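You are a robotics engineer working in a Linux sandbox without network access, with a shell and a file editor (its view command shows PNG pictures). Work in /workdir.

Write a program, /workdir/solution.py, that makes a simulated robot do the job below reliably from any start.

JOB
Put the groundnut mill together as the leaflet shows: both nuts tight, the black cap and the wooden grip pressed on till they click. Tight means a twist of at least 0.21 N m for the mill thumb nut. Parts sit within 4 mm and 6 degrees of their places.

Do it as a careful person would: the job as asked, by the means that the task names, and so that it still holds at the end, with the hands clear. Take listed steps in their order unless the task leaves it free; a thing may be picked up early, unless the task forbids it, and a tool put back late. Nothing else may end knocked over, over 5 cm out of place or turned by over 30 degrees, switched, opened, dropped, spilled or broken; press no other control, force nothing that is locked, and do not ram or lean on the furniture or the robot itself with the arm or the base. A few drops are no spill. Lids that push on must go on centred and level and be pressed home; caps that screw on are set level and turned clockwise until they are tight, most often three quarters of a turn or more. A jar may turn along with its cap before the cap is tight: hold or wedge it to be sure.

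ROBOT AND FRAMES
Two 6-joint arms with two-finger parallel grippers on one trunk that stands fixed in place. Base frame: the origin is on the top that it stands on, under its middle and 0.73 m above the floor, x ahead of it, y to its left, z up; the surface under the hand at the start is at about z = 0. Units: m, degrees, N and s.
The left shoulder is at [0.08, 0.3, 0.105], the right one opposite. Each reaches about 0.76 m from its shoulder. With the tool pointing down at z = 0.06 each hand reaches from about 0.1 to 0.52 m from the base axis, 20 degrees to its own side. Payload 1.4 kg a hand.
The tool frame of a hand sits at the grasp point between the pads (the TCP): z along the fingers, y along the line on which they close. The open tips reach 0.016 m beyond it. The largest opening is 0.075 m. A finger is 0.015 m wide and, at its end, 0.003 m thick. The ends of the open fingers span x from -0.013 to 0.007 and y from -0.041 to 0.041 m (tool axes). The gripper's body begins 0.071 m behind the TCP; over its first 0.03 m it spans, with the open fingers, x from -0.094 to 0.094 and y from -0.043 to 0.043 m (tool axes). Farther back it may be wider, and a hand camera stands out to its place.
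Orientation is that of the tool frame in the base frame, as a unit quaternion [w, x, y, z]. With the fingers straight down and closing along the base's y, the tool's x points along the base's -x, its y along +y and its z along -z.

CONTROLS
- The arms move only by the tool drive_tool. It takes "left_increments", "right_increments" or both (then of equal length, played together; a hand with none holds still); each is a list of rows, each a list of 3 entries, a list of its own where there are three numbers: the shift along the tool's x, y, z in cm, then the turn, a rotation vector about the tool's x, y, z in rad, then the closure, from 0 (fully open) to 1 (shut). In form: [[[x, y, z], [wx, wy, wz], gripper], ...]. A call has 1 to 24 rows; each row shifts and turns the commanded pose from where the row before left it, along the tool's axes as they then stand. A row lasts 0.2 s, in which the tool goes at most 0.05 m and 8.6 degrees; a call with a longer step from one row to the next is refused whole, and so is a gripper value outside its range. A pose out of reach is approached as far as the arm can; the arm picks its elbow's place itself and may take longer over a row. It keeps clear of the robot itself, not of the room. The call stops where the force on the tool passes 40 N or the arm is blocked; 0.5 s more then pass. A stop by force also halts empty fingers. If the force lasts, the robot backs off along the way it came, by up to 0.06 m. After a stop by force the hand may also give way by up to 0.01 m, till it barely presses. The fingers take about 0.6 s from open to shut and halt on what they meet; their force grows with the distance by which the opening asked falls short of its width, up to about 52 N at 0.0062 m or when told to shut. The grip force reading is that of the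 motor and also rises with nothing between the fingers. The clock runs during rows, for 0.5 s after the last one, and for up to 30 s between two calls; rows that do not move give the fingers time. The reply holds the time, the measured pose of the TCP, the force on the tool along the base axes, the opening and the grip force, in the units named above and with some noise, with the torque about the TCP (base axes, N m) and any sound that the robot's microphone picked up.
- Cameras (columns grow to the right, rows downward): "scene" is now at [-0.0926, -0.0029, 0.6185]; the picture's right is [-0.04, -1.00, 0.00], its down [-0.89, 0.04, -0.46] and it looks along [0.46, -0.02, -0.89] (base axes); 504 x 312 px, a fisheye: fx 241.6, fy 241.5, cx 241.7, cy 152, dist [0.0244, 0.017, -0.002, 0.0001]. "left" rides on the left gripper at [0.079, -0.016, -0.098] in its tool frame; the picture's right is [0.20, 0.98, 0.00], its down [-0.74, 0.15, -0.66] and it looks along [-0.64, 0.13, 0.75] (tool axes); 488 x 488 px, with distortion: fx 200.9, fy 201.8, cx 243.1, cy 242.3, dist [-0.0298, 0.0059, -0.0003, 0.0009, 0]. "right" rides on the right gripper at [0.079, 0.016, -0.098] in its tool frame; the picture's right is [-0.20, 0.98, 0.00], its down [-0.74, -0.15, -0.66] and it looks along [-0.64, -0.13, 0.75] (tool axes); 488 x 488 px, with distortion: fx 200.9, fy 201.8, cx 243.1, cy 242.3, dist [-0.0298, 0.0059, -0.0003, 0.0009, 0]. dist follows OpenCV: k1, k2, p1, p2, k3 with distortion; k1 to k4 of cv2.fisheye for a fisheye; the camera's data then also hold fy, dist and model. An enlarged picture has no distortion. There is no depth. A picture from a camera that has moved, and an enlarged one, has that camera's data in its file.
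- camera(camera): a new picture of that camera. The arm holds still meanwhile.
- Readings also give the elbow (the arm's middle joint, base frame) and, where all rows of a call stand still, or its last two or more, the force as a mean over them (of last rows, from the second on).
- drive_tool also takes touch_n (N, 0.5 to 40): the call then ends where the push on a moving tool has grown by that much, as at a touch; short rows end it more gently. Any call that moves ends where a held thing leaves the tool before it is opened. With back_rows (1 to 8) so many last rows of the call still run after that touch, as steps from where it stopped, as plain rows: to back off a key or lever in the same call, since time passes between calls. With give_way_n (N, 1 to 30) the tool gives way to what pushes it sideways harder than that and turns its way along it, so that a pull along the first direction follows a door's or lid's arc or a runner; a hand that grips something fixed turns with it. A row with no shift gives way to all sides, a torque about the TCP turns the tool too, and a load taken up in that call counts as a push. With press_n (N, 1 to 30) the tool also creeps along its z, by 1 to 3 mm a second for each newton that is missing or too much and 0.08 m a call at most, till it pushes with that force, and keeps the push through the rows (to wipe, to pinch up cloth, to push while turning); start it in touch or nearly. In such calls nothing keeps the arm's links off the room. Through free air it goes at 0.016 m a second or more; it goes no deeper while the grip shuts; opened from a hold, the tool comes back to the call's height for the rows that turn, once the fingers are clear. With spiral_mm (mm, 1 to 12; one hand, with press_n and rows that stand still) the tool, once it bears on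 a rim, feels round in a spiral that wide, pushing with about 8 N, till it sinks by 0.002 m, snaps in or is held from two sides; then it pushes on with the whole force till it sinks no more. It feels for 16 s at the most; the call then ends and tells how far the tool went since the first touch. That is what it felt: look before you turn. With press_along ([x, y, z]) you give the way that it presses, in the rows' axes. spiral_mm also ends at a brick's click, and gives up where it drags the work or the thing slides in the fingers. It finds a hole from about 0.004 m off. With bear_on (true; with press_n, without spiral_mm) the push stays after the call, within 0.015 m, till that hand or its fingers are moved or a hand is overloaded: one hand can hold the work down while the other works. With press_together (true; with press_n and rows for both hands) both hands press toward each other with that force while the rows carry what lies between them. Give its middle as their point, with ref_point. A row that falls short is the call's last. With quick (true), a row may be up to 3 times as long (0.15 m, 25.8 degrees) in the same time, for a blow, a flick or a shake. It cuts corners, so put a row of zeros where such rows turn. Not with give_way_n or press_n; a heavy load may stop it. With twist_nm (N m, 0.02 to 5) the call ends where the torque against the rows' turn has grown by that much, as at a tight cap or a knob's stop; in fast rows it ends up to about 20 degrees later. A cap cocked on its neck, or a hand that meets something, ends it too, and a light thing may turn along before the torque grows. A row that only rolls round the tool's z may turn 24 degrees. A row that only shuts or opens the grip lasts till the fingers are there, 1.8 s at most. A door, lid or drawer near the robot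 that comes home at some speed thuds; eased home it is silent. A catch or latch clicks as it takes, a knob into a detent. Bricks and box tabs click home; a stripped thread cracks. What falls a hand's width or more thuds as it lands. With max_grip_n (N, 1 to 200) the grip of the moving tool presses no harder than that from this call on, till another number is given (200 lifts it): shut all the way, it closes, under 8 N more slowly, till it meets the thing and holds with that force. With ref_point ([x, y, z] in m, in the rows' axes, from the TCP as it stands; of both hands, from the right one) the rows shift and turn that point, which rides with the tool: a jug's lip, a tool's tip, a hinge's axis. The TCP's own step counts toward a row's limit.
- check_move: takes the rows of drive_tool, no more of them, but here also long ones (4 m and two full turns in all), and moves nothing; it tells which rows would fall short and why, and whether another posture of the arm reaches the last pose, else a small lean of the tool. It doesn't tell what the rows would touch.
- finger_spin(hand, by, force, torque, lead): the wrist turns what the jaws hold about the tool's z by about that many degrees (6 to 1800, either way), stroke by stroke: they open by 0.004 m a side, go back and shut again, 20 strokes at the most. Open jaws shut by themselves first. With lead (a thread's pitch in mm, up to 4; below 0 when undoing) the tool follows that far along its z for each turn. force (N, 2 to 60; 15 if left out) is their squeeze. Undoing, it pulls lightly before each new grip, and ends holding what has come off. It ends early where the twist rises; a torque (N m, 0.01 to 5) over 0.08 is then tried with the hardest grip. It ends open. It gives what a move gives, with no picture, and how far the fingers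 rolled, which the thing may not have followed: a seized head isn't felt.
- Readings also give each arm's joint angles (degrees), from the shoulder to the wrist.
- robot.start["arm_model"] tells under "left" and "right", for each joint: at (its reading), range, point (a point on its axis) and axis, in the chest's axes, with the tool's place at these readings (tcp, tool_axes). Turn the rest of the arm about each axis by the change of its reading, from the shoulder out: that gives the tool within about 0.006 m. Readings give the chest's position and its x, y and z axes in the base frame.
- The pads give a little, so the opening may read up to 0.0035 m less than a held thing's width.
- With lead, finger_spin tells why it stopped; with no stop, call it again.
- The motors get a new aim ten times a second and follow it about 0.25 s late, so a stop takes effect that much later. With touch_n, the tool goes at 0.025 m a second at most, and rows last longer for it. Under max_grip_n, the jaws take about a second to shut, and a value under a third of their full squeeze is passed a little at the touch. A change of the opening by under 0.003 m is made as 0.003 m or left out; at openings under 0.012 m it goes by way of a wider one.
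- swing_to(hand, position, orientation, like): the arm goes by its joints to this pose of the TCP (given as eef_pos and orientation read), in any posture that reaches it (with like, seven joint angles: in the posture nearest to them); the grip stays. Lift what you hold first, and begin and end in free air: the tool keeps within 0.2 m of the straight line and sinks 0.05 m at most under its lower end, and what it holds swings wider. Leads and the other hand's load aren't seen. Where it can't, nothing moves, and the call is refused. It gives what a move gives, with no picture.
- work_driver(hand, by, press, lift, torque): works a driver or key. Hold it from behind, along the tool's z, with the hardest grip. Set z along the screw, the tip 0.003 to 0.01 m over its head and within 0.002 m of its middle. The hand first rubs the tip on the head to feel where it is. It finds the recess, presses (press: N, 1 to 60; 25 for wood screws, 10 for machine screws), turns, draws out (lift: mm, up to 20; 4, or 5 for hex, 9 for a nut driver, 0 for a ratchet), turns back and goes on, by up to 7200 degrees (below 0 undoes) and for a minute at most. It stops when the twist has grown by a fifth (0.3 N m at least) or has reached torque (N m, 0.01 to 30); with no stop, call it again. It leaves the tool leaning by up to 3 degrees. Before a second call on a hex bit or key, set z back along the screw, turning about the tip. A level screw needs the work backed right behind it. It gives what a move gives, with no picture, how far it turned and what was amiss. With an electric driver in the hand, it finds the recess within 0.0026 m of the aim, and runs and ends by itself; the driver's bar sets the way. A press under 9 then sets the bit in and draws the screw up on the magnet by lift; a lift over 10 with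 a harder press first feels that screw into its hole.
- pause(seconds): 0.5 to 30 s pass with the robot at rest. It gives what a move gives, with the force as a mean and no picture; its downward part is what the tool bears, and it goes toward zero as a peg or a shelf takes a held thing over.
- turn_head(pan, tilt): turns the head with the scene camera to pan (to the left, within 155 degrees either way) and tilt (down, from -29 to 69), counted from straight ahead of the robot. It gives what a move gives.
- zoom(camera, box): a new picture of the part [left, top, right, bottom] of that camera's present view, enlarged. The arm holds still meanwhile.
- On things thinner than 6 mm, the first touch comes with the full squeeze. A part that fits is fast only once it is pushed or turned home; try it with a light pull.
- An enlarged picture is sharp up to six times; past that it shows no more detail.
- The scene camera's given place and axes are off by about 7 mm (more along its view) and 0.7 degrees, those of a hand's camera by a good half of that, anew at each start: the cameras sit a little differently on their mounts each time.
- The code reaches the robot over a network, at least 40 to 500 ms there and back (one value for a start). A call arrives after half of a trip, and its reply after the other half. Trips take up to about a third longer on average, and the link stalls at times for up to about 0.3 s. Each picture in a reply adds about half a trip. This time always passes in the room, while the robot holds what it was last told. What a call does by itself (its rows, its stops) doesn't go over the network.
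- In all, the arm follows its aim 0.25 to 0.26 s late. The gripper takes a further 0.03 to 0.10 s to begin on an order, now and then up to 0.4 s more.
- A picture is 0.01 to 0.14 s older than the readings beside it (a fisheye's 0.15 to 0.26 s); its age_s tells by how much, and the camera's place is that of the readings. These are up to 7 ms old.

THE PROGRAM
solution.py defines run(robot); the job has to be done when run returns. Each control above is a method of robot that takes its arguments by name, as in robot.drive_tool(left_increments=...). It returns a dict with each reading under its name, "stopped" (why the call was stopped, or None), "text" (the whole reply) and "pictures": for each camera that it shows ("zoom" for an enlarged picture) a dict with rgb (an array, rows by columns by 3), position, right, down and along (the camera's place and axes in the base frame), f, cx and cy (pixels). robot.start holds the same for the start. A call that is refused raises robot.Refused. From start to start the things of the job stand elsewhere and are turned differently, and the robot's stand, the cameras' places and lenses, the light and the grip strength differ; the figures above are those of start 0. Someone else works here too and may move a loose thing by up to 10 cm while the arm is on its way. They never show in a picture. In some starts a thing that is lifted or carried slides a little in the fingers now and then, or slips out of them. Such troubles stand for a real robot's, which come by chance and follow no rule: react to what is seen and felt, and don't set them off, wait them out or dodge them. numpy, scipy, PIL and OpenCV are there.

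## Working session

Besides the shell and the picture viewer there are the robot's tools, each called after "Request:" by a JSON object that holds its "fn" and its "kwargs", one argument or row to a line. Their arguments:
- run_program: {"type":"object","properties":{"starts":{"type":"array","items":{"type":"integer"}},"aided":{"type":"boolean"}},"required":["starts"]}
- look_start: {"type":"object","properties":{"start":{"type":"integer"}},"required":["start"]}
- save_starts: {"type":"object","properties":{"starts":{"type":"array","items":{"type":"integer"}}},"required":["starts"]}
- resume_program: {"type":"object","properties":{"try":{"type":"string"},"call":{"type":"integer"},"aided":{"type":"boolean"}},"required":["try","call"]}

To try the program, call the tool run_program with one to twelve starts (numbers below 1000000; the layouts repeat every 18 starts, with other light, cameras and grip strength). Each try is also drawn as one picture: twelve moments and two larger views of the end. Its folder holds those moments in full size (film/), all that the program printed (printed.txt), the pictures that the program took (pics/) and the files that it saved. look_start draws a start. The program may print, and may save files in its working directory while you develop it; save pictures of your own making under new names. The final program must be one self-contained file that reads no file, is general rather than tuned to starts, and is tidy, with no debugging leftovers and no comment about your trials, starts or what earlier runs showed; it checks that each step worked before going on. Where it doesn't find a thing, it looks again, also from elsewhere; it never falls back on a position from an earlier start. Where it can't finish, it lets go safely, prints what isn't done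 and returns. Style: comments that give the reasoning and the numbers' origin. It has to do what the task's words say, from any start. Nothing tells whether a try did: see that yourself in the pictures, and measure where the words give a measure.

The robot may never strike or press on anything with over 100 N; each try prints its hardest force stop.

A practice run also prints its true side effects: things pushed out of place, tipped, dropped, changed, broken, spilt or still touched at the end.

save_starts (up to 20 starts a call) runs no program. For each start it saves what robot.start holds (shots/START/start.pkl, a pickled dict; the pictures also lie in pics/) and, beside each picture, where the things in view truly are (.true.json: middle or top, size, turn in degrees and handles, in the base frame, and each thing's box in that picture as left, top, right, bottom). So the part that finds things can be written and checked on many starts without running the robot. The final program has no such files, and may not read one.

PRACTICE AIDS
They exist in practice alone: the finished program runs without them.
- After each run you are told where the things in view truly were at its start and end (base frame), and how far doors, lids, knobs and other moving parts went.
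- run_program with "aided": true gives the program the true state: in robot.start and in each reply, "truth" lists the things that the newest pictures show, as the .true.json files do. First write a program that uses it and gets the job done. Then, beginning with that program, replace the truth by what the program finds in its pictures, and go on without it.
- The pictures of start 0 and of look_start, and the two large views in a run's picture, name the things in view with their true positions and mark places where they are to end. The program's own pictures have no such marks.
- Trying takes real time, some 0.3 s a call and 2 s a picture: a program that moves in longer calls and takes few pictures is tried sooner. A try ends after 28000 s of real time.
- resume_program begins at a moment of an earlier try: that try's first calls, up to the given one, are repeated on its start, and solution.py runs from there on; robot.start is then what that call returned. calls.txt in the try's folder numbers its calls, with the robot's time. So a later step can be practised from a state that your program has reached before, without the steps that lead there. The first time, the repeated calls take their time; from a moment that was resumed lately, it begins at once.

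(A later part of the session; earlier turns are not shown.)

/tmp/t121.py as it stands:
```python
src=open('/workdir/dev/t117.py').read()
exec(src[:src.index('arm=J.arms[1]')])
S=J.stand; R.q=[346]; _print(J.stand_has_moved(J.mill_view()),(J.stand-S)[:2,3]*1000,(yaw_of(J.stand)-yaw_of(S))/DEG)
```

```bash
cd /workdir/dev; cat p6_arm.py p3_models.py; cat ed.py; cat t121.py
```

```text
# ----------------------------------------------------------------------------
# Driving an arm accurately in spite of its soft, sticky joints.
# ----------------------------------------------------------------------------
WIDEST = 0.075


class Trouble(Exception):
    """A step did not work out; the message says what was seen or felt."""


class Mistaken(Exception):
    """A thing lies otherwise than was thought, which is no fault of the move."""


class Arm:
    """Poses given to and got from an Arm are true ones. Pictures supply what the motors'
    readings lack: the joints' `offsets`, and for the rest a turn (`bias`) and a shift (`drift`)."""

    # A joint follows only once its aim is this far beyond it (measured in small steps).
    PLAY = np.array([0.05, 0.1, 0.1, 0.75, 0.6, 0.7]) * DEG
    SAG = np.array([0.4, 1, 1, 2, 1.2, 1.2]) * DEG  # in free air no joint trails its aim by more
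    STIFFNESS = np.array([200, 240, 190, 11, 11, 10])  # N m a radian, measured while pressing

    def __init__(self, robot, side, sounds):
        self.robot, self.side, self.sounds = robot, side, sounds
        self.linkage = Linkage(robot.start["arm_model"][side], np.array(robot.start["chest position"]))
        self.offsets, self.bias, self.drift, self.sightings = np.zeros(6), np.eye(4), np.zeros(3), []
        self.read(robot.start)
        self.aim, self.gap = self.q.copy(), WIDEST
        self.lean = np.zeros(6)  # how much of its play each joint has taken up, -1 to 1
        self.lens = View(robot.start["pictures"][side])
        self.given_mount = inverse(self.linkage.tool(self.q)) @ self.lens.eye
        self.mount = self.given_mount
        self.at_mill = None  # the tool's true pose and the joints when the mill was last seen

    def read(self, reply):
        w, x, y, z = reply[self.side + "_orientation"]
        self.q = self.linkage.joints(pose(reply[self.side + "_eef_pos"], Rotation.from_quat([x, y, z, w]).as_matrix()))
        self.opening = reply[self.side + "_opening"]
        self.listen(reply)

    def listen(self, reply):
        heard = reply["text"].partition("heard:")[2].partition("\n")[0]
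        self.sounds += heard.replace(",", " ").split()

    @property
    def tool(self):
        return self.tools(self.q)

    def tools(self, q):
        T = self.linkage.tool(q + self.offsets) @ self.bias
        T[..., :3, 3] += self.drift
        return T

    def joints(self, T):
        T = np.array(T)
        T[..., :3, 3] -= self.drift
        return self.linkage.joints(T @ inverse(self.bias)) - self.offsets

    def is_at(self, T, q=None):
        """Takes note that the tool truly is at T, with the joints as they are or at q."""
        reading = self.linkage.tool((self.q if q is None else q) + self.offsets)
        self.bias, self.drift = pose(axes=reading[:3, :3].T @ T[:3, :3]), T[:3, 3] - reading[:3, 3]

    def learn(self, shift, angle):
        """Keeps the tool's present pose as a sighting, good to a shift and an angle."""
        self.sightings = [s for s in self.sightings if np.abs(s[0] - self.q).max() > 6 * DEG]
        self.sightings.append((self.q, self.tool, np.repeat([shift, angle], 3)))
        self.fit_offsets()

    def unlearn(self):
        """Goes back to the oldest sighting: the later ones may be of a stand that had been moved."""
        self.sightings, self.at_mill = self.sightings[:1], None
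        if self.sightings:
            self.fit_offsets()

    def fit_offsets(self):
        """Fits the joints' offsets to the sightings. That carries what was seen over to other postures."""
        q, seen, errors = (np.array(column) for column in zip(*self.sightings))
        # Big joints are found up to a degree off, the wrist's up to 6; the arm's foot some millimetres.
        likely = np.r_[np.array([0.7, 0.7, 0.7, 3, 3, 4]) * DEG, [6 * MM] * 3]

        def misses(x):
            tools = self.linkage.tool(q + x[:6])
            turns = Rotation.from_matrix(seen[:, :3, :3] @ tools[:, :3, :3].transpose(0, 2, 1)).as_rotvec()
            return np.r_[(np.c_[(seen - tools)[:, :3, 3] - x[6:], turns] / errors).ravel(), x / likely]
        self.offsets = least_squares(misses, np.r_[self.offsets, 0, 0, 0], x_scale=likely, loss="soft_l1").x[:6]
        self.is_at(seen[-1], q[-1])

    def hand(self):
        """The hand as an entry of a scene: it hides things from its camera."""
        return hand_solids(self.opening), self.tool

    def look(self, points):
        """An enlarged picture of the given points from the hand's camera."""
        self.lens.eye = self.tool @ self.mount
        reply = self.robot.zoom(camera=self.side, box=self.lens.box_around(points))
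        view = View(reply["pictures"]["zoom"])
        self.listen(reply)
        # The wrist creeps on after a move; the picture tells where it has got to.
        self.q = self.linkage.joints(view.eye @ inverse(self.given_mount))
        view.eye = self.tool @ self.mount
        return view

    def find_mount(self):
        """Places the camera on the hand by the two open fingertips, which must
        show dark against a plain ground. Their corners lie at `tips`."""
        tips = np.array([[6.5, side * (self.opening / MM / 2 + 1.3), 15.5] for side in (-1, 1)]) * MM
        view = self.look(carry(self.tool, np.vstack([tips + [0, side * 0.022, 0] for side in (-1, 1)])))
        view.eye = self.given_mount
        grey = view.rgb.mean(2)
        dark = np.argwhere(grey < 0.55 * np.median(grey))[:, ::-1]
        seen = []
        for pixel in view.project(tips):
            near = dark[np.linalg.norm(dark - pixel, axis=1) < 0.1 * view.focal[0]]
            if len(near) < 50:
                raise Trouble(f"the {self.side} fingertips do not show")
            seen.append(near[near[:, 1] < near[:, 1].min() + 4].mean(0))
        offset = least_squares(lambda by: (view.project(tips + by * MM) - seen).ravel(), np.zeros(3)).x
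        self.mount = shifted(self.given_mount, -offset * MM)

    def send(self, aims, gap=None, **how):
        """Plays joint aims as rows of drive_tool. A change of the fingers' gap comes
        first, in a row of its own. Returns why it stopped, or None."""
        gap = self.gap if gap is None else float(np.clip(gap, 0, WIDEST))
        rows, last = [], self.aim
        for aim in [self.aim] * (gap != self.gap) + list(aims):
            whole = inverse(self.linkage.tool(last)) @ self.linkage.tool(aim)
            # A row may go 50 mm and 8.6 degrees at most.
            count = int(max(length(whole[:3, 3]) / 0.044, length(turn_of(whole)) / (7.5 * DEG))) + 1
            between = np.linspace(last, aim, count + 1)
            for a, b in zip(between, between[1:]):
                step = inverse(self.linkage.tool(a)) @ self.linkage.tool(b)
                rows.append((b, [(step[:3, 3] * 100).tolist(), turn_of(step).tolist(), 1 - gap / WIDEST]))
            last = aim
        for first in range(0, len(rows), 24):
            some, sag = rows[first:first + 24], self.aim - self.q
            reply = self.robot.drive_tool(**{self.side + "_increments": [row for _, row in some]}, **how)
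            self.read(reply)
            self.gap = gap
            for aim, _ in some:
                self.lean = np.clip(self.lean + (aim - self.aim) / self.PLAY / 2, -1, 1)
                self.aim = aim
            if reply["stopped"] or "commanded pose is now the measured" in reply["text"]:
                self.aim, self.lean = self.q.copy(), np.zeros(6)
                return (reply["stopped"] or "it fell short").partition(";")[0]
            if "out of reach" in reply["text"]:
                self.aim = self.q + sag
                return "it was out of reach"
        return None

    @property
    def sag(self):
        """How far the joints' load holds them back from their aims."""
        return self.aim - self.q - self.lean * self.PLAY

    def follow(self, path, gap=None, sag=None, **how):
        """Takes the joints along a path, aiming ahead of each by its sag and its play."""
        sag = self.sag if sag is None else sag
        aims, lean = [], self.lean
        for before, q in zip([self.q, *path], path):
            # The play is crossed gradually, or the readings' scatter would make it hunt.
            lean = np.clip(lean + (q - before) / (0.3 * DEG), -1, 1)
            aims.append(q + sag + lean * self.PLAY)
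        stopped = self.send(aims + aims[-1:], gap, **how)
        if not stopped:
            self.lean = lean
        return stopped

    def through(self, poses, **how):
        path = self.joints(poses)
        if np.min(self.linkage.slack(path)) < -1 * DEG:
            raise Trouble("a move would leave the arm's reach")
        return self.follow(path, **how)

    def line(self, goal, speed=0.05, **how):
        """Moves the tool straight to a pose, at `speed` in m/s."""
        start = self.tool
        far = max(length(goal[:3, 3] - start[:3, 3]), 0.15 * length(turn_of(inverse(start) @ goal)))
        count = int(far / (0.2 * speed)) + 1
        return self.through([blend(start, goal, (n + 1) / count) for n in range(count)], **how)

    def withdraw(self, by):
        """Shifts the tool straight by a vector, as far as the arm reaches."""
        path = self.joints([shifted(self.tool, share * by) for share in np.linspace(0, 1, int(length(by) / 0.01) + 2)[1:]])
        path = path[:np.argmin(np.r_[self.linkage.slack(path), -1] > 0)]
        return self.follow(path) if len(path) else None

    def slopes(self, point):
        """How a point of the tool (tool axes) moves with each joint, 3 x 6."""
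        return np.array([carry(T, point) - carry(self.tool, point) for T in self.tools(self.q + np.eye(6) * 1e-4)]).T / 1e-4

    def nudge(self, point, by, rows=1, force=0.0, **how):
        """Shifts a point of the tool by the three big joints alone. They have hardly any play, so
        this is the exact way to go a few millimetres. `force` (N) is added to the point's downward
        push: each joint is aimed ahead by as much as its share will bend it, or the soft wrist
        would turn the push aside."""
        slopes = self.slopes(point)
        step = np.r_[np.linalg.solve(slopes[:, :3], by), 0, 0, 0] - force * slopes[2] / self.STIFFNESS
        aims = [np.clip(self.aim + step * min(n / rows, 1), self.linkage.low, self.linkage.high) for n in range(1, rows + 2)]
        return self.send(aims, **how)

    def settle(self, goal, point=(0, 0, 0), within=0.9 * MM):
        """Brings the tool to a pose, above all its `point` (tool axes)."""
        for attempt in range(4):
            if np.abs(self.aim - self.q)[3:5].max() > 4.5 * DEG:  # some 5 N bend the wrist so; more would shove the mill
                self.send([self.q + np.clip(self.aim - self.q, -self.SAG, self.SAG)])
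                raise Trouble(f"the {self.side} hand has caught on something")
            miss = carry(goal, point) - carry(self.tool, point)
            if attempt < 2 and (length(turn_of(inverse(goal) @ self.tool)) > 0.9 * DEG or length(miss) > 5 * MM):
                stopped = self.line(goal)
            elif length(miss) > within:
                stopped = self.nudge(point, miss * (1 if length(miss) > 2 * MM else 0.7))
            else:
                return
            if stopped:
                raise Trouble(f"the {self.side} hand was stopped: {stopped}")

    def set_gap(self, gap, **how):
        return self.send([], gap, **how)


# ----------------------------------------------------------------------------
# The mill's parts (mm), measured in enlarged pictures. Each stands on z = 0.
# ----------------------------------------------------------------------------
POST, PIN = 72, 94  # how far the posts and the crank's pin are from the spindle

STAND = [box(-99.5, 99.5, -64.8, 64.8, 3.5, 20.6, "wood"),
         prism(rounded(89.8, 51.3, 18.2), 20.6, 30, "red", posts=False),
         Lathe([(14.8, 30), (14.8, 60.5, 0), (13.8, 61.5), (6.9, 61.5), (5.3, 60.4), (5.3, 30, 0)], colour="red")]
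for end in (-POST, POST):
    STAND += [Lathe([(9.3, 30), (7.7, 38, 0), (7.7, 120.2), (0, 120.2)], (end, 0), "red"),
              Lathe([(4.5, 120.2), (4.5, 152.5, 0), (3.95, 152.6, 0), (3.95, 177, 0), (3, 178), (0, 178)], (end, 0))]

HOLDER = [box(-40, 40, -35, 35, 0, 45, "wood")]

MODELS = {
    "bowl": [Lathe([(50.9, 0), (56.1, 33, 0), (56.4, 34), (52.8, 34), (48.3, 3.6), (18.5, 3.6), (18.5, 22.3),
                    (16.4, 22.3), (16.4, 0)], colour="light")],
    "spindle": [Lathe([(3.5, 0, 0), (5, 1.5), (5, 160), (0, 160)]),
                Lathe([(3.5, 176, 0), (3.5, 184.3, 0), (2, 187), (0, 187)]), prism(hexagon(8.5), 160, 174.2),
                Block(np.c_[hexagon(8.5), [174.2] * 6], np.c_[hexagon(6.6), [176] * 6])],
    "lower burr": [Lathe([(27.9, 0), (27.9, 15), (5.5, 15), (5.5, 0)], colour="dark")],
    "upper burr": [Lathe([(5.5, 0), (27.9, 0), (27.9, 15), (13, 15), (13, 19), (11, 21), (5.5, 21), (5.5, 0, 0)],
                         colour="light")],
    "worm": [Lathe([(7.3, 0), (9.5, 0), (9.5, 34), (5.6, 34), (5.6, 1.7), (7.3, 0, 0)], colour="light"),
             Lathe([(9.5, 3, 0), (12.1, 5, 0), (12.1, 27, 0), (9.5, 30, 0)], colour="light", outline=False)],
    "hopper": [Lathe([(23.5, 0), (52.9, 34.1), (52.9, 46), (49.3, 46), (49.3, 34.2), (21, 0)], colour="red")],
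    "bridge": [box(-62, -10, -7.1, 7.1, 0.6, 13.3, "light"), box(10, 62, -7.1, 7.1, 0.6, 13.3, "light")],
    "nut": [Lathe([(5.3, 0), (8.7, 0), (8.7, 6, 0), (14.7, 6), (14.7, 18.2, 0), (14, 19), (4, 19), (4, 1.3),
                   (5.3, 0, 0)], colour="gold")],
    "collar": [Lathe([(6.8, 0), (11, 0), (11, 30), (6.8, 30), (5.4, 28.6), (5.4, 1.4), (6.8, 0, 0)], colour="light")],
    "crank": [Lathe([(12.3, 0), (12.3, 14.3), (4.6, 14.3), (4.6, 0, 0)], colour="red"),
              box(11, 83, -6.8, 6.8, 0.7, 10.6, "red"),
              Lathe([(0, 0), (12, 0), (12, 14.5), (0, 14.5)], (PIN, 0), "red"),
              Lathe([(4, 14.5), (4, 38.3, 0), (2.3, 41), (0, 41)], (PIN, 0))],
    "cap": [Lathe([(5.2, 0), (11, 0), (11, 16), (6.5, 19.7, 0), (0, 20), (0, 12), (4, 12, 0), (4, 1.3), (5.2, 0, 0)],
                  colour="dark")],
    "grip": [Lathe([(0, 0), (11.2, 0, 0), (12, 1), (12, 28, 0), (14.4, 42, 0), (12.2, 54.3, 0), (8, 56, 0),
                    (0, 56)], colour="wood")],
}
for end in (-1, 1):
    MODELS["hopper"] += [Lathe([(5.2, 26), (11, 26), (11, 52), (5.2, 52), (5.2, 26.1, 0)], (end * POST, 0), "red"),
                         box(*sorted([end * 51, end * 62]), -5.4, 5.4, 35, 46, "red")]
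for x, bore in ((-POST, 5.3), (0, 5.9), (POST, 5.3)):
    MODELS["bridge"].append(Lathe([(12, 0), (12, 14), (bore, 14), (bore, 0)], (x, 0), "light"))


def hand_solids(opening):
    """What of its own hand the hand camera sees, a little oversize (tool axes)."""
    solids = [box(-94, 13, -52, 52, -101, -62)]
    for s in (-1, 1):
        def section(x0, x1, thick, z):
            y = s * (opening / MM / 2 - 0.6)
            return [(x0, y, z), (x1, y, z), (x1, y + s * thick, z), (x0, y + s * min(thick, 9), z)]
        knuckle = section(-18, 8.5, 7, -5)
        solids += [Block(section(-2, 8, 4, 17), knuckle), Block(knuckle, section(-62, 11, 28, -62))]
    return solids


class Kind:
    """A sort of part. period is the turn about its axis after which it looks the
    same (0 for a round part); shade is a grey's (cool, bright), see Colours. A part
    with a `waist` looks nearly the same when turned end for end about that height."""

    def __init__(self, name, solids, colour, period=0.0, shade=None, bore=None, waist=None):
        self.name, self.solids, self.colour = name, solids, colour
        self.period, self.shade = period, shade
        self.reversal = None if waist is None else pose((0, 0, 2 * waist * MM), np.diag([1, -1, -1]))
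        self.bore = bore and [Lathe([bore, (bore[0], bore[1] - 1, 0)])]
        hull = hull_of(solids)
        self.middle = (hull.min(0) + hull.max(0)) / 2
        self.size = float(np.max(hull.max(0) - self.middle))
        self.skin = skin_of(solids, 4 * MM)
        # Points of the main colour: a few well within the part, many on its skin, and its corners.
        painted = [s for s in solids if s.colour == colour] or solids
        skins = [(skin_of([s], self.size / 3), s.hull().mean(0)) for s in painted]
        self.core = np.vstack([skin + 3 * MM * unit(middle - skin) for skin, middle in skins])
        self.patch = skin_of(painted, self.size / 8)
        self.corners = hull_of(painted)[ConvexHull(hull_of(painted)).vertices]


KINDS = {k.name: k for k in [
    Kind("plate", STAND[1:3], "red", np.pi), Kind("holder", HOLDER, "wood", np.pi),
    Kind("bowl", MODELS["bowl"], "light", shade=(0.11, 0.0)),
    Kind("spindle", MODELS["spindle"], "light"),
    Kind("lower burr", MODELS["lower burr"], "dark", shade=(0.2, -0.5), bore=(5.5, 15)),
    Kind("upper burr", MODELS["upper burr"], "light", shade=(0.19, 0.05), bore=(5.5, 21)),
    Kind("worm", MODELS["worm"], "light", shade=(0.17, -0.1), waist=17),
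    Kind("hopper", MODELS["hopper"], "red", np.pi),
    Kind("bridge", MODELS["bridge"], "light", np.pi, shade=(0.19, 0.05)),
    Kind("nut", MODELS["nut"], "gold"),
    Kind("collar", MODELS["collar"], "light", shade=(0.09, 0.2)),
    Kind("crank", MODELS["crank"], "red", 2 * np.pi),
    Kind("cap", MODELS["cap"], "dark", shade=(0.19, -0.75), waist=8),
    Kind("grip", MODELS["grip"], "wood")]}
def sub(f,a,b,n=1):
    s=open(f).read(); assert s.count(a)>=1,(f,a[:60]); open(f,'w').write(s.replace(a,b,n))
def between(f,a,b,new):
    s=open(f).read(); i=s.index(a); j=s.index(b,i) if b else len(s); open(f,'w').write(s[:i]+new+s[j:])
exec(open('/workdir/dev/off.py').read())
import time
class R: pass
for run,true in (('055_start129',(0.545,0.046)),('055_start122',None),('055_start130',(-0.047,-0.112))):
    import glob
    st=sorted(glob.glob(f'/workdir/runs/{run}/state_*.pkl'),key=lambda f:int(f.split('_')[-1][:-4]))[-1]
    J=unpack(pickle.load(open(st,'rb')),R(),Assembler); name=SEATS[len(J.fitted)].name
    part=J.named(name)[0]; J.forget(part); true=np.r_[true,0.01] if true else part.middle
    _print(run,name,part.middle,true)
    J.bring_out=lambda *a:None
    def trav(arm,tool,gap): arm.q=arm.joints(tool); arm.opening=gap
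    J.travel=trav
    def lk(arm):
        def g(points):
            arm.lens.eye=arm.tool@arm.mount; box=arm.lens.box_around(points); eye=arm.lens.eye[:3,3]
            P=true+np.array([[0,0,0],[.04,0,0],[-.04,0,0],[0,.04,0],[0,-.04,0]])
            px=arm.lens.project(P); inb=np.all((px>box[:2])&(px<box[2:]),1)
            vis=first_hit(J.scene()+[arm.hand()],eye,unit(P-eye))>np.linalg.norm(P-eye,axis=1)
            _print('  ',arm.side,np.round(arm.tool[:3,3]*1000),'tilt %.0f'%(np.arccos(-arm.tool[2,2])/DEG),box,(inb&vis).astype(int),'dist %.2f'%length(true-eye))
            return None
        return g
    for a in J.arms: a.look=lk(a)
    J.identify=lambda *a:None
    globals()['Colours']=lambda v:None
    t=time.time()
    try: J.look_around(name)
    except Trouble: pass
    _print(time.time()-t)
```

```bash
cd /workdir/dev; cat harness.py main_drop.py; cat plan17.py; ls ../runs/056_start202 | head -40
```

```text
# ======================= development harness (not in the final file)
import pickle, time, os, sys, traceback
np.set_printoptions(linewidth=200, suppress=True, precision=2)
LOG = open('log.txt', 'w')
def log(*a):
    print(f'[{Count.n}]', *a, file=LOG, flush=True)
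class Count:
    n = 0
    last = -1
    arm = None
    truth = []
NAMES = {'bowl': 'paste bowl', 'spindle': 'mill spindle', 'worm': 'feed worm', 'hopper': 'mill hopper', 'bridge': 'bridge bar', 'collar': 'spacer collar', 'crank': 'mill crank', 'nut': 'mill thumb nut', 'cap': 'spindle cap', 'grip': 'crank grip', 'lower burr': 'lower burr', 'upper burr': 'upper burr'}
def true(name):
    return ' '.join(f"{[round(c * 1000) for c in t['centre']]} yaw {t['yaw']:.0f} tilt {t['tilt']}" for t in Count.truth if t['name'] == NAMES[name])
class Spy:
    def __init__(s, r): s.r = r; s.start = r.start; s.Refused = r.Refused
    def __getattr__(s, k):
        f = getattr(s.r, k)
        def g(**kw):
            out = f(**kw); Count.n += 1
            if out.get('truth'):
                tr = out['truth']; Count.truth = tr['things'] if isinstance(tr, dict) else tr
            if k == 'zoom' and 'heard' in out['text']: log('   zoom heard', out['text'].partition('heard:')[2].partition('\n')[0])
            if k == 'drive_tool':
                h = 'left' if 'left_increments' in kw else 'right'
                extra = [l for l in out['text'].split('\n') if not l.startswith(('stops so far', 'left_', 'right_', 'time_s', 'chest', 'head pan', 'left joints', 'right joints'))]
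                log('   drive', h[0], len(kw[h + '_increments']), {a: b for a, b in kw.items() if 'incr' not in a} or '', np.array(out[h + '_eef_pos']) * 1000,
                    'F', np.round(out[h + '_wrist_force']).astype(int), 'M', np.array(out[h + '_wrist_torque']), 'o %.1f' % (out[h + '_opening'] * 1000), 'g %.0f' % out[h + '_grip_force'], (out['stopped'] or '').split(';')[0][15:], ' '.join(extra).split('stopped in row')[0][:200])
            return out
        return g
def overlay(view, scene, others=()):
    im = view.rgb.copy()
    for i, (s, T) in enumerate(scene):
        p, a = visible_edges(view, s, T, [x for j, x in enumerate(scene) if j != i] + list(others), 7)
        for u in (view.project(p) if len(p) else []): cv2.circle(im, tuple(np.round(u * 16).astype(int)), 12, (0, 255, 0), -1, cv2.LINE_AA, 4)
    return im
DUMP = open('views.pkl', 'wb')
def report(who, view, solids, T, sup, P, others, pivot):
    m = hull_of(solids).mean(0) if pivot is None else pivot
    name = next((k for k, v in KINDS.items() if v.solids is solids), 'stand' if solids[0] is STAND[0] else 'peg')
    log('   ', who, name, 'sup %.2f' % sup, 'd', (carry(T, m) - carry(P, m)) * 1000, 'r', turn_of(T @ inverse(P)) / DEG)
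    cv2.imwrite(f'f{Count.n:04d}_{who}_{name.replace(" ", "")}.jpg', overlay(view, [(solids, T)], others)[..., ::-1])
    nm = lambda s: next((k for k, v in KINDS.items() if v.solids is s), None) or ('stand' if s[0] is STAND[0] else 'spindle' if len(s) < 3 else (abs(s[1].top[0, 1]) + 0.0006) * 2)
    pickle.dump(dict(n=Count.n, who=who, name=name, png=cv2.imencode('.png', view.rgb)[1], focal=view.focal, centre=view.centre, eye=view.eye, T=T, sup=sup, P=P, arm=Count.arm,
                     others=[(nm(s), X) for s, X in others], truth=Count.truth), DUMP); DUMP.flush()
def caller():
    who = sys._getframe(2)
    while who.f_code.co_name.startswith('<'): who = who.f_back
    return who.f_code.co_name
_fit = fit
def fit(views, solids, T, others=(), spread=(5 * MM, 3 * DEG), prior=None, reach=4 * MM, pivot=None):
    out = _fit(views, solids, T, others, spread, prior, reach, pivot)
    if caller() not in ('judged', 'find_stand', 'locate', 'get_bearings', 'rise_of', 'see_hexagon'):
        report(caller(), views[0], solids, out[0], out[1], T if prior is None else prior, others, pivot)
    return out
_locate = locate
def locate(view, solids, T, others, spread, reach, pivot=None, wide=False):
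    out = _locate(view, solids, T, others, spread, reach, pivot, wide)
    report(caller(), view, solids, out[0], out[1], T, others, pivot); return out
_travel = Table.travel
def travel(s, arm, goal, gap=None):
    t = time.time(); _travel(s, arm, goal, gap); log('travel', arm.side, 'q', np.round(arm.q / DEG), 't %.1f' % (time.time() - t))
Table.travel = travel
def wrap_method(cls, name, after):
    f = getattr(cls, name)
    def g(s, *a, **k):
        out = f(s, *a, **k); after(s, out, *a); return out
    setattr(cls, name, g)
def _obs(s, T, *a):
    p = s.hold.part
    log('  OBS', p.name, (T[:3, 3] - s.stand[:3, 3]) * 1000, 'lean', T[:2, 2] / DEG, 'yaw %.1f' % (yaw_of(T) / DEG), 'TRUE', true(p.name))
wrap_method(Fitter, 'observe', _obs)
_take = Fitter.take_hold
def take(s, part, m):
    T = m.source @ m.grasp.start; Z = m.target @ m.grasp.tool
    f = lambda T: 'head %.0f tilt %.0f' % (np.arctan2(-T[0, 1], T[1, 1]) / DEG, np.arccos(-T[2, 2]) / DEG)
    log('=== TAKE', part.name, m.arm.side, 'merit %.2f' % m.merit, 'at', part.middle * 1000, f(T), '->', f(Z), 'pt', m.grasp.point * 1000, 'twist %.0f' % (m.twist / DEG), 'skew %.0f' % (length(turn_of(inverse(m.grasp.start) @ m.grasp.tool)) / DEG), 'SEAT' if m.seat else m.target[:2, 3] * 1000); return _take(s, part, m)
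Fitter.take_hold = take
wrap_method(Fitter, 'see_peg', lambda s, d, *a: log('  PEG', d * 1000, 'TRUE', true('spindle')))
wrap_method(Fitter, 'lower', lambda s, ok, goal, *a: log('  LOWERED', ok, '%.1f' % ((s.hold.pose - goal)[2, 3] / MM)))
def _rise(s, r, arm, part, *a):
    if r is None: return log('  RISE', part.name, 'ABSENT', 'TRUE', true(part.name))
    log('  RISE', part.name, '%.1f' % (r / MM), 'sup %.2f' % edge_strengths(Count.view, part.kind.solids, shifted(part.T, r * UP), s.scene(part) + [arm.hand()]).mean(), 'TRUE', true(part.name))
    cv2.imwrite(f'f{Count.n:04d}_inspect.jpg', overlay(Count.view, [(part.kind.solids, shifted(part.T, r * UP))], s.scene(part))[..., ::-1])
wrap_method(Fitter, 'rise_of', _rise)
wrap_method(Assembler, 'see_handle', lambda s, T, arm: log('  HANDLE', (inverse(arm.tool) @ T @ [PIN * MM, 0, 0.0356, 1])[:3] / MM, turn_of(inverse(s.stand @ SEATS[CRANK].place) @ T) / DEG, true('crank')))
wrap_method(Assembler, 'see_hexagon', lambda s, o: log('  HEX %.0f' % (yaw_of(s.fitted[1].T) / DEG), true('spindle')))
wrap_method(Assembler, 'widest_swivel', lambda s, o, n: log('SWIVEL', o[0].side, len(o[1]) * 7, '%.0f' % (np.arccos(-o[1][0, 2, 2]) / DEG)))
wrap_method(Assembler, 'best_fork', lambda s, o, *a: log('FORK', o[0].side, len(o[1]), 'astray %.0f' % (s.astray / DEG), 'head %.0f tilt %.0f' % (np.arctan2(-o[1][0][0, 1], o[1][0][1, 1]) / DEG, np.arccos(-o[1][0][2, 2]) / DEG)))
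wrap_method(Arm, 'learn', lambda s, o, *a: log('   learn', s.side, s.offsets / DEG, s.drift * 1000, turn_of(s.bias) / DEG))
def _surv(s, o):
    log('SURVEY', s.stand[:2, 3] * 1000, [(p.name, np.round(p.middle[:2] * 1000).astype(int).tolist()) for p in s.loose])
    log('TRUTH', [(t['name'], [round(c * 1000) for c in t['centre']], t['tilt']) for t in Count.truth])
wrap_method(Table, 'survey', _surv)
def _head(s, v, *a):
    pickle.dump(dict(rgb=v.rgb, focal=v.focal, centre=v.centre, eye=v.eye, truth=Count.truth), open(f'head{Count.n:04d}.pkl', 'wb'))
wrap_method(Table, 'head_view', _head); wrap_method(Table, 'second_eye', _head)
wrap_method(Table, 'centre_frame', lambda s, o: log('CENTRED', s.stand[:2, 3] * 1000, [a.drift * 1000 for a in s.arms]))
_print = print
def print(*a, **k):
    if 'file' not in k and a and str(a[0]).startswith('Mishap'):
        log('TROUBLE', *a[1:], '' if isinstance(a[1], (Trouble, Mistaken)) else traceback.format_exc()); return _print(Count.n, str(a[1])[:60], end='; ')
    _print(*a, **k)
_look = Arm.look
def look(s, *a):
    Count.view = _look(s, *a); Count.arm = (s.side, s.q.copy(), s.linkage.tool(s.q), s.mount, s.opening); return Count.view
Arm.look = look
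wrap_method(Arm, 'send', lambda s, o, *a: log('   sag', (s.aim - s.q) / DEG, 'q', s.q / DEG))
def pack(job):
    P = lambda p: p and (p.name, p.T)
    arms = [{k: v for k, v in a.__dict__.items() if k not in ('robot', 'linkage', 'reply', 'lens')} for a in job.arms]
    d = {k: v for k, v in job.__dict__.items() if k not in ('robot', 'arms', 'loose', 'fitted', 'hold', 'head', 'move', 'mishaps', 'lost')}
    lens = lambda v: {k: x for k, x in v.__dict__.items() if k not in ('rgb', 'log')}
    return dict(d=d, arms=arms, links=[a.linkage.__dict__ for a in job.arms], lenses=[lens(a.lens) for a in job.arms], loose=[P(p) for p in job.loose], fitted=[P(p) for p in job.fitted], head=lens(job.head), n=Count.n)
def unpack(S, robot, cls):
    def make(c, d):
        o = c.__new__(c); o.__dict__.update(d); return o
    job = make(cls, S['d']); job.robot = robot; job.hold = None; job.sounds = []
    job.arms = [make(Arm, dict(a, robot=robot, sounds=job.sounds, linkage=make(Linkage, k), lens=make(View, l))) for a, k, l in zip(S['arms'], S['links'], S['lenses'])]
    job.loose = [Part(*p) for p in S['loose']]; job.fitted = [Part(*p) for p in S['fitted']]
    job.head = make(View, S['head'])
    job.mishaps = []
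    for k, v in dict(lost=[], blind=0, daring=0.0, fixtures=cKDTree(job.clutter)).items(): job.__dict__.setdefault(k, v)
    job.sounds += ["snap"] * (len(job.fitted) > CAP)
    for a in job.arms:
        if not hasattr(a, 'offsets'):
            a.offsets = np.zeros(6); a.sightings = []; a.bias, a.drift = a.at_mill; a.at_mill = None
    Count.n = S['n']; return job
def save(job, tag):
    pickle.dump(pack(job), open(f'state_{tag}.pkl', 'wb')); log('#### saved', tag, 'cpu %.0f' % time.process_time())
def resume(robot, path, cls):
    return unpack(pickle.load(open(path, 'rb')), robot, cls)
wrap_method(Assembler, 'do_step', lambda s, o, step: save(s, step + 1))
wrap_method(Fitter, 'stand_up', lambda s, o, *a: log('STOOD UP', o, true('hopper')))
PENDING = set()
_take2 = Fitter.take
def take2(s, part, move):
    if part.name not in PENDING:
        return _take2(s, part, move)
    with s.noting_mishap(move.arm, move.source @ move.grasp.start):
        s.take_hold(part, move)
    PENDING.discard(part.name)
    move.arm.withdraw(0.052 * UP)
    move.arm.set_gap(move.arm.opening + (14 if part.name == 'hopper' else 7) * MM)
    move.arm.set_gap(0)
    s.robot.zoom(camera='scene', box=[60, 0, 372, 312])
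    log('DROPPED', part.name, true(part.name))
    s.see_hold()
Fitter.take = take2
_run = run
def run(robot):
    rng = np.random.default_rng(int(np.asarray(robot.start['pictures']['scene']['rgb']).sum()))
    PENDING.update(n for n in NAMES if rng.random() < dict(hopper=0.3, spindle=0, crank=0.9, cap=1, worm=0.8, collar=0.8, grip=0.6, nut=0.5).get(n, 0.2))
    log('TO DROP', PENDING)
    _run(Spy(robot))
# offline: survey + plan every layout with teleporting arms
exec(open('/workdir/dev/off.py').read())
import json, glob, time, multiprocessing as mp
cv2.setNumThreads(1)
ALL=[0,1,2,3,4,6,7,8,9,10,11,12,13,14,15,16,17]
class Fake:
    def __init__(s,n): s.start=pickle.load(open(f'/workdir/shots/{n}/start.pkl','rb'))
def make(n):
    L=pickle.load(open(glob.glob(f'/workdir/runs/00[89]_start{n}/log.pkl')[0],'rb'))
    J=Assembler(Fake(n))
    J.head=View(L['wide']); J.head_view=lambda p=None: View(stitched(L['tiles']),J.head.eye)
    for a in J.arms: a.q=PARK.copy()
    J.survey()
    if os.environ.get('SEED'):
        rng=np.random.default_rng([n,int(os.environ['SEED'])])
        tr=json.load(open(f'/workdir/shots/{n}/pics/000_scene.true.json'))['things']
        ds=[np.array(t['centre'][:2])-p.middle[:2] for t in tr for p in J.loose if NAMES.get(p.name)==t['name'] and p.name!='nut']
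        by=pose(np.r_[np.median(ds,0)+rng.normal(0,0.003,2),0])
        J.stand,J.head.eye,J.clutter=by@J.stand,by@J.head.eye,carry(by,J.clutter); J.left_edge+=by[1,3]; J.fixtures=cKDTree(J.clutter)
        for p in J.loose: p.T=by@p.T
        for a in J.arms: a.offsets=rng.normal(0,[.3,.3,.3,2,2,3])*DEG; a.drift=rng.normal(0,0.003,3)
    return J
f = lambda T: 'h%.0f t%.0f' % (np.arctan2(-T[0, 1], T[1, 1]) / DEG, np.arccos(-T[2, 2]) / DEG)
def go(J,arm,goal,gap):
    if is_tucked(arm): arm.q=PARK.copy()
    goal=arm.joints(goal) if np.ndim(goal)==2 else goal
    nodes=J.space(arm).route(arm,goal,gap,J.load_points(arm)); arm.q=goal; return len(nodes)
def do(J,part,m,out):
    t=time.time(); arm=m.arm; other=J.arms[arm is J.arms[0]]; legs=[]
    try:
        if not is_parked(other): legs.append(go(J,other,PARK,WIDEST))
        if at_foot(other,part): other.q=tucking(other)[-1]; legs.append(' TUCK')
        part.T=m.source; way=approach(part.name,m.grasp,part.T)
        legs.append(go(J,arm,shifted(part.T@m.grasp.start,1.3*way),m.grasp.gap))
        J.hold=Hold(arm,part,m.grasp,inverse(m.grasp.tool)); arm.q=arm.joints(shifted(part.T@m.grasp.start,0.058*UP))
        if m.seat:
            legs.append(go(J,arm,J.hold.tool_for(m.at(m.seat.top+15*MM,m.twist)),m.grasp.width))
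        else:
            legs.append(go(J,arm,J.hold.tool_for(shifted(m.target,0.035*UP)),m.grasp.width))
    except Trouble as e: legs.append('!! '+str(e))
    if m.seat:
        part.T=m.at(m.seat.height); J.loose.remove(part); J.fitted.append(part); arm.q=arm.joints(m.at(m.seat.top+12*MM,m.twist)@m.grasp.tool)
    else:
        part.T=settled(part.name,m.target); part.reach=1.0; part.staged+=1; arm.q=arm.joints(shifted(m.target@m.grasp.tool,approach(part.name,m.grasp,m.target)))
    J.hold=None
    if m.merit<0.35 or not m.seat or part.name in('grip','crank') or any(isinstance(l,str) for l in legs): out.append(f"{part.name[:7]}:{arm.side[0]}{'' if m.seat else '>'}{' '+f(m.target@m.grasp.tool) if m.seat and part.name in('grip',) else ''}{' skew%.0f'%(length(turn_of(inverse(m.grasp.start)@m.grasp.tool))/DEG) if np.abs(m.grasp.start-m.grasp.tool).max()>1e-6 else ''} {m.merit:.2f}"+''.join(l for l in legs if isinstance(l,str))+(' (%.0fs)'%(time.time()-t) if time.time()-t>5 else ''))
def job(n):
    out=[]; t0=time.process_time()
    try:
        J=make(n); out.append('missing %s'%[k for k in KINDS if k!='plate' and J.missing(k)>0])
        for step in range(13):
            J.daring=0.0; tries=0
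            if step==2 and J.missing('grip'): J.loose.append(Part('grip',pickle.load(open('/workdir/runs/029_start0/state_12.pkl','rb'))['loose'][-1][1])); print(J.loose[-1].middle)
            for part,m in iter(J.early_move,None): out.append('EARLY'); do(J,part,m,out)
            while len(J.fitted)==step:
                part=J.named(SEATS[step].name)[0]
                try: m=J.choose_move(part,step)
                except Trouble:
                    out.append('DARING'); tries+=1
                    if tries>2: raise
                    continue
                do(J,part,m,out)
            if step==CAP:
                while abs(J.astray)>2.5*DEG:
                    a,tools=J.best_fork(32,8); out+=['fork %s %.0f'%(a.side[0],J.astray/DEG)]*bool(abs(J.astray)>0.15)
                    hub=J.fitted[CRANK].T[:3,3]; J.fitted[CRANK].T=turned_about(J.fitted[CRANK].T,swing(*((T[:3,3]-hub)*[1,1,0] for T in tools[[0,-1]])),hub)
            if step==9: J.fitted[1].T=upright(J.fitted[1].T[:3,3],np.random.default_rng(n).uniform(0,1.05))
            if SEATS[step].name=='nut':
                a,tools=J.widest_swivel(J.fitted[step]); out+=[f'swivel {a.side[0]} {len(tools)*7}']*(len(tools)<10)
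        J.fitted[CRANK].T=J.stand@DROOPING; a,c=J.best_clamp()
        J.fitted[CRANK].T=turned_about(J.fitted[CRANK].T,0.1*UP,J.stand[:3,3]); b,tools=J.best_fork(57,28.4)
        o=J.arms[a is J.arms[0]]
        go(J,o,PARK,WIDEST); go(J,a,J.stand @ DROOPING @ c @ pose((0, 0, -0.06)),WIDEST)
    except Exception as e: out.append('FAIL '+str(e))
    _print(n,'cpu %.0f'%(time.process_time()-t0),' | '.join(out),flush=True)
if __name__=='__main__':
    mp.Pool(2).map(job,[int(a) for a in sys.argv[1:]] or ALL,1)
calls.txt
f0014_identify_spindle.jpg
f0017_get_bearings_stand.jpg
f0020_get_bearings_stand.jpg
f0023_sight_bowl.jpg
f0027_sight_bowl.jpg
f0029_sight_bowl.jpg
f0036_see_hold_bowl.jpg
f0039_get_bearings_stand.jpg
f0039_see_hold_bowl.jpg
f0043_get_bearings_stand.jpg
f0043_see_hold_bowl.jpg
f0046_get_bearings_stand.jpg
f0046_see_hold_bowl.jpg
f0048_get_bearings_stand.jpg
f0048_see_hold_bowl.jpg
f0050_get_bearings_stand.jpg
f0050_see_hold_bowl.jpg
f0054_get_bearings_stand.jpg
f0054_inspect.jpg
f0057_see_lean_peg.jpg
f0057_sight_holder.jpg
f0059_see_lean_peg.jpg
f0059_sight_holder.jpg
f0061_see_lean_peg.jpg
f0061_sight_holder.jpg
f0064_see_hold_spindle.jpg
f0066_get_bearings_stand.jpg
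f0067_second_eye_stand.jpg
f0067_see_hold_spindle.jpg
f0072_get_bearings_stand.jpg
f0073_second_eye_stand.jpg
f0073_see_hold_spindle.jpg
f0075_get_bearings_stand.jpg
f0076_second_eye_stand.jpg
f0076_see_hold_spindle.jpg
f0078_get_bearings_stand.jpg
f0079_second_eye_stand.jpg
f0079_see_hold_spindle.jpg
f0081_get_bearings_stand.jpg
```

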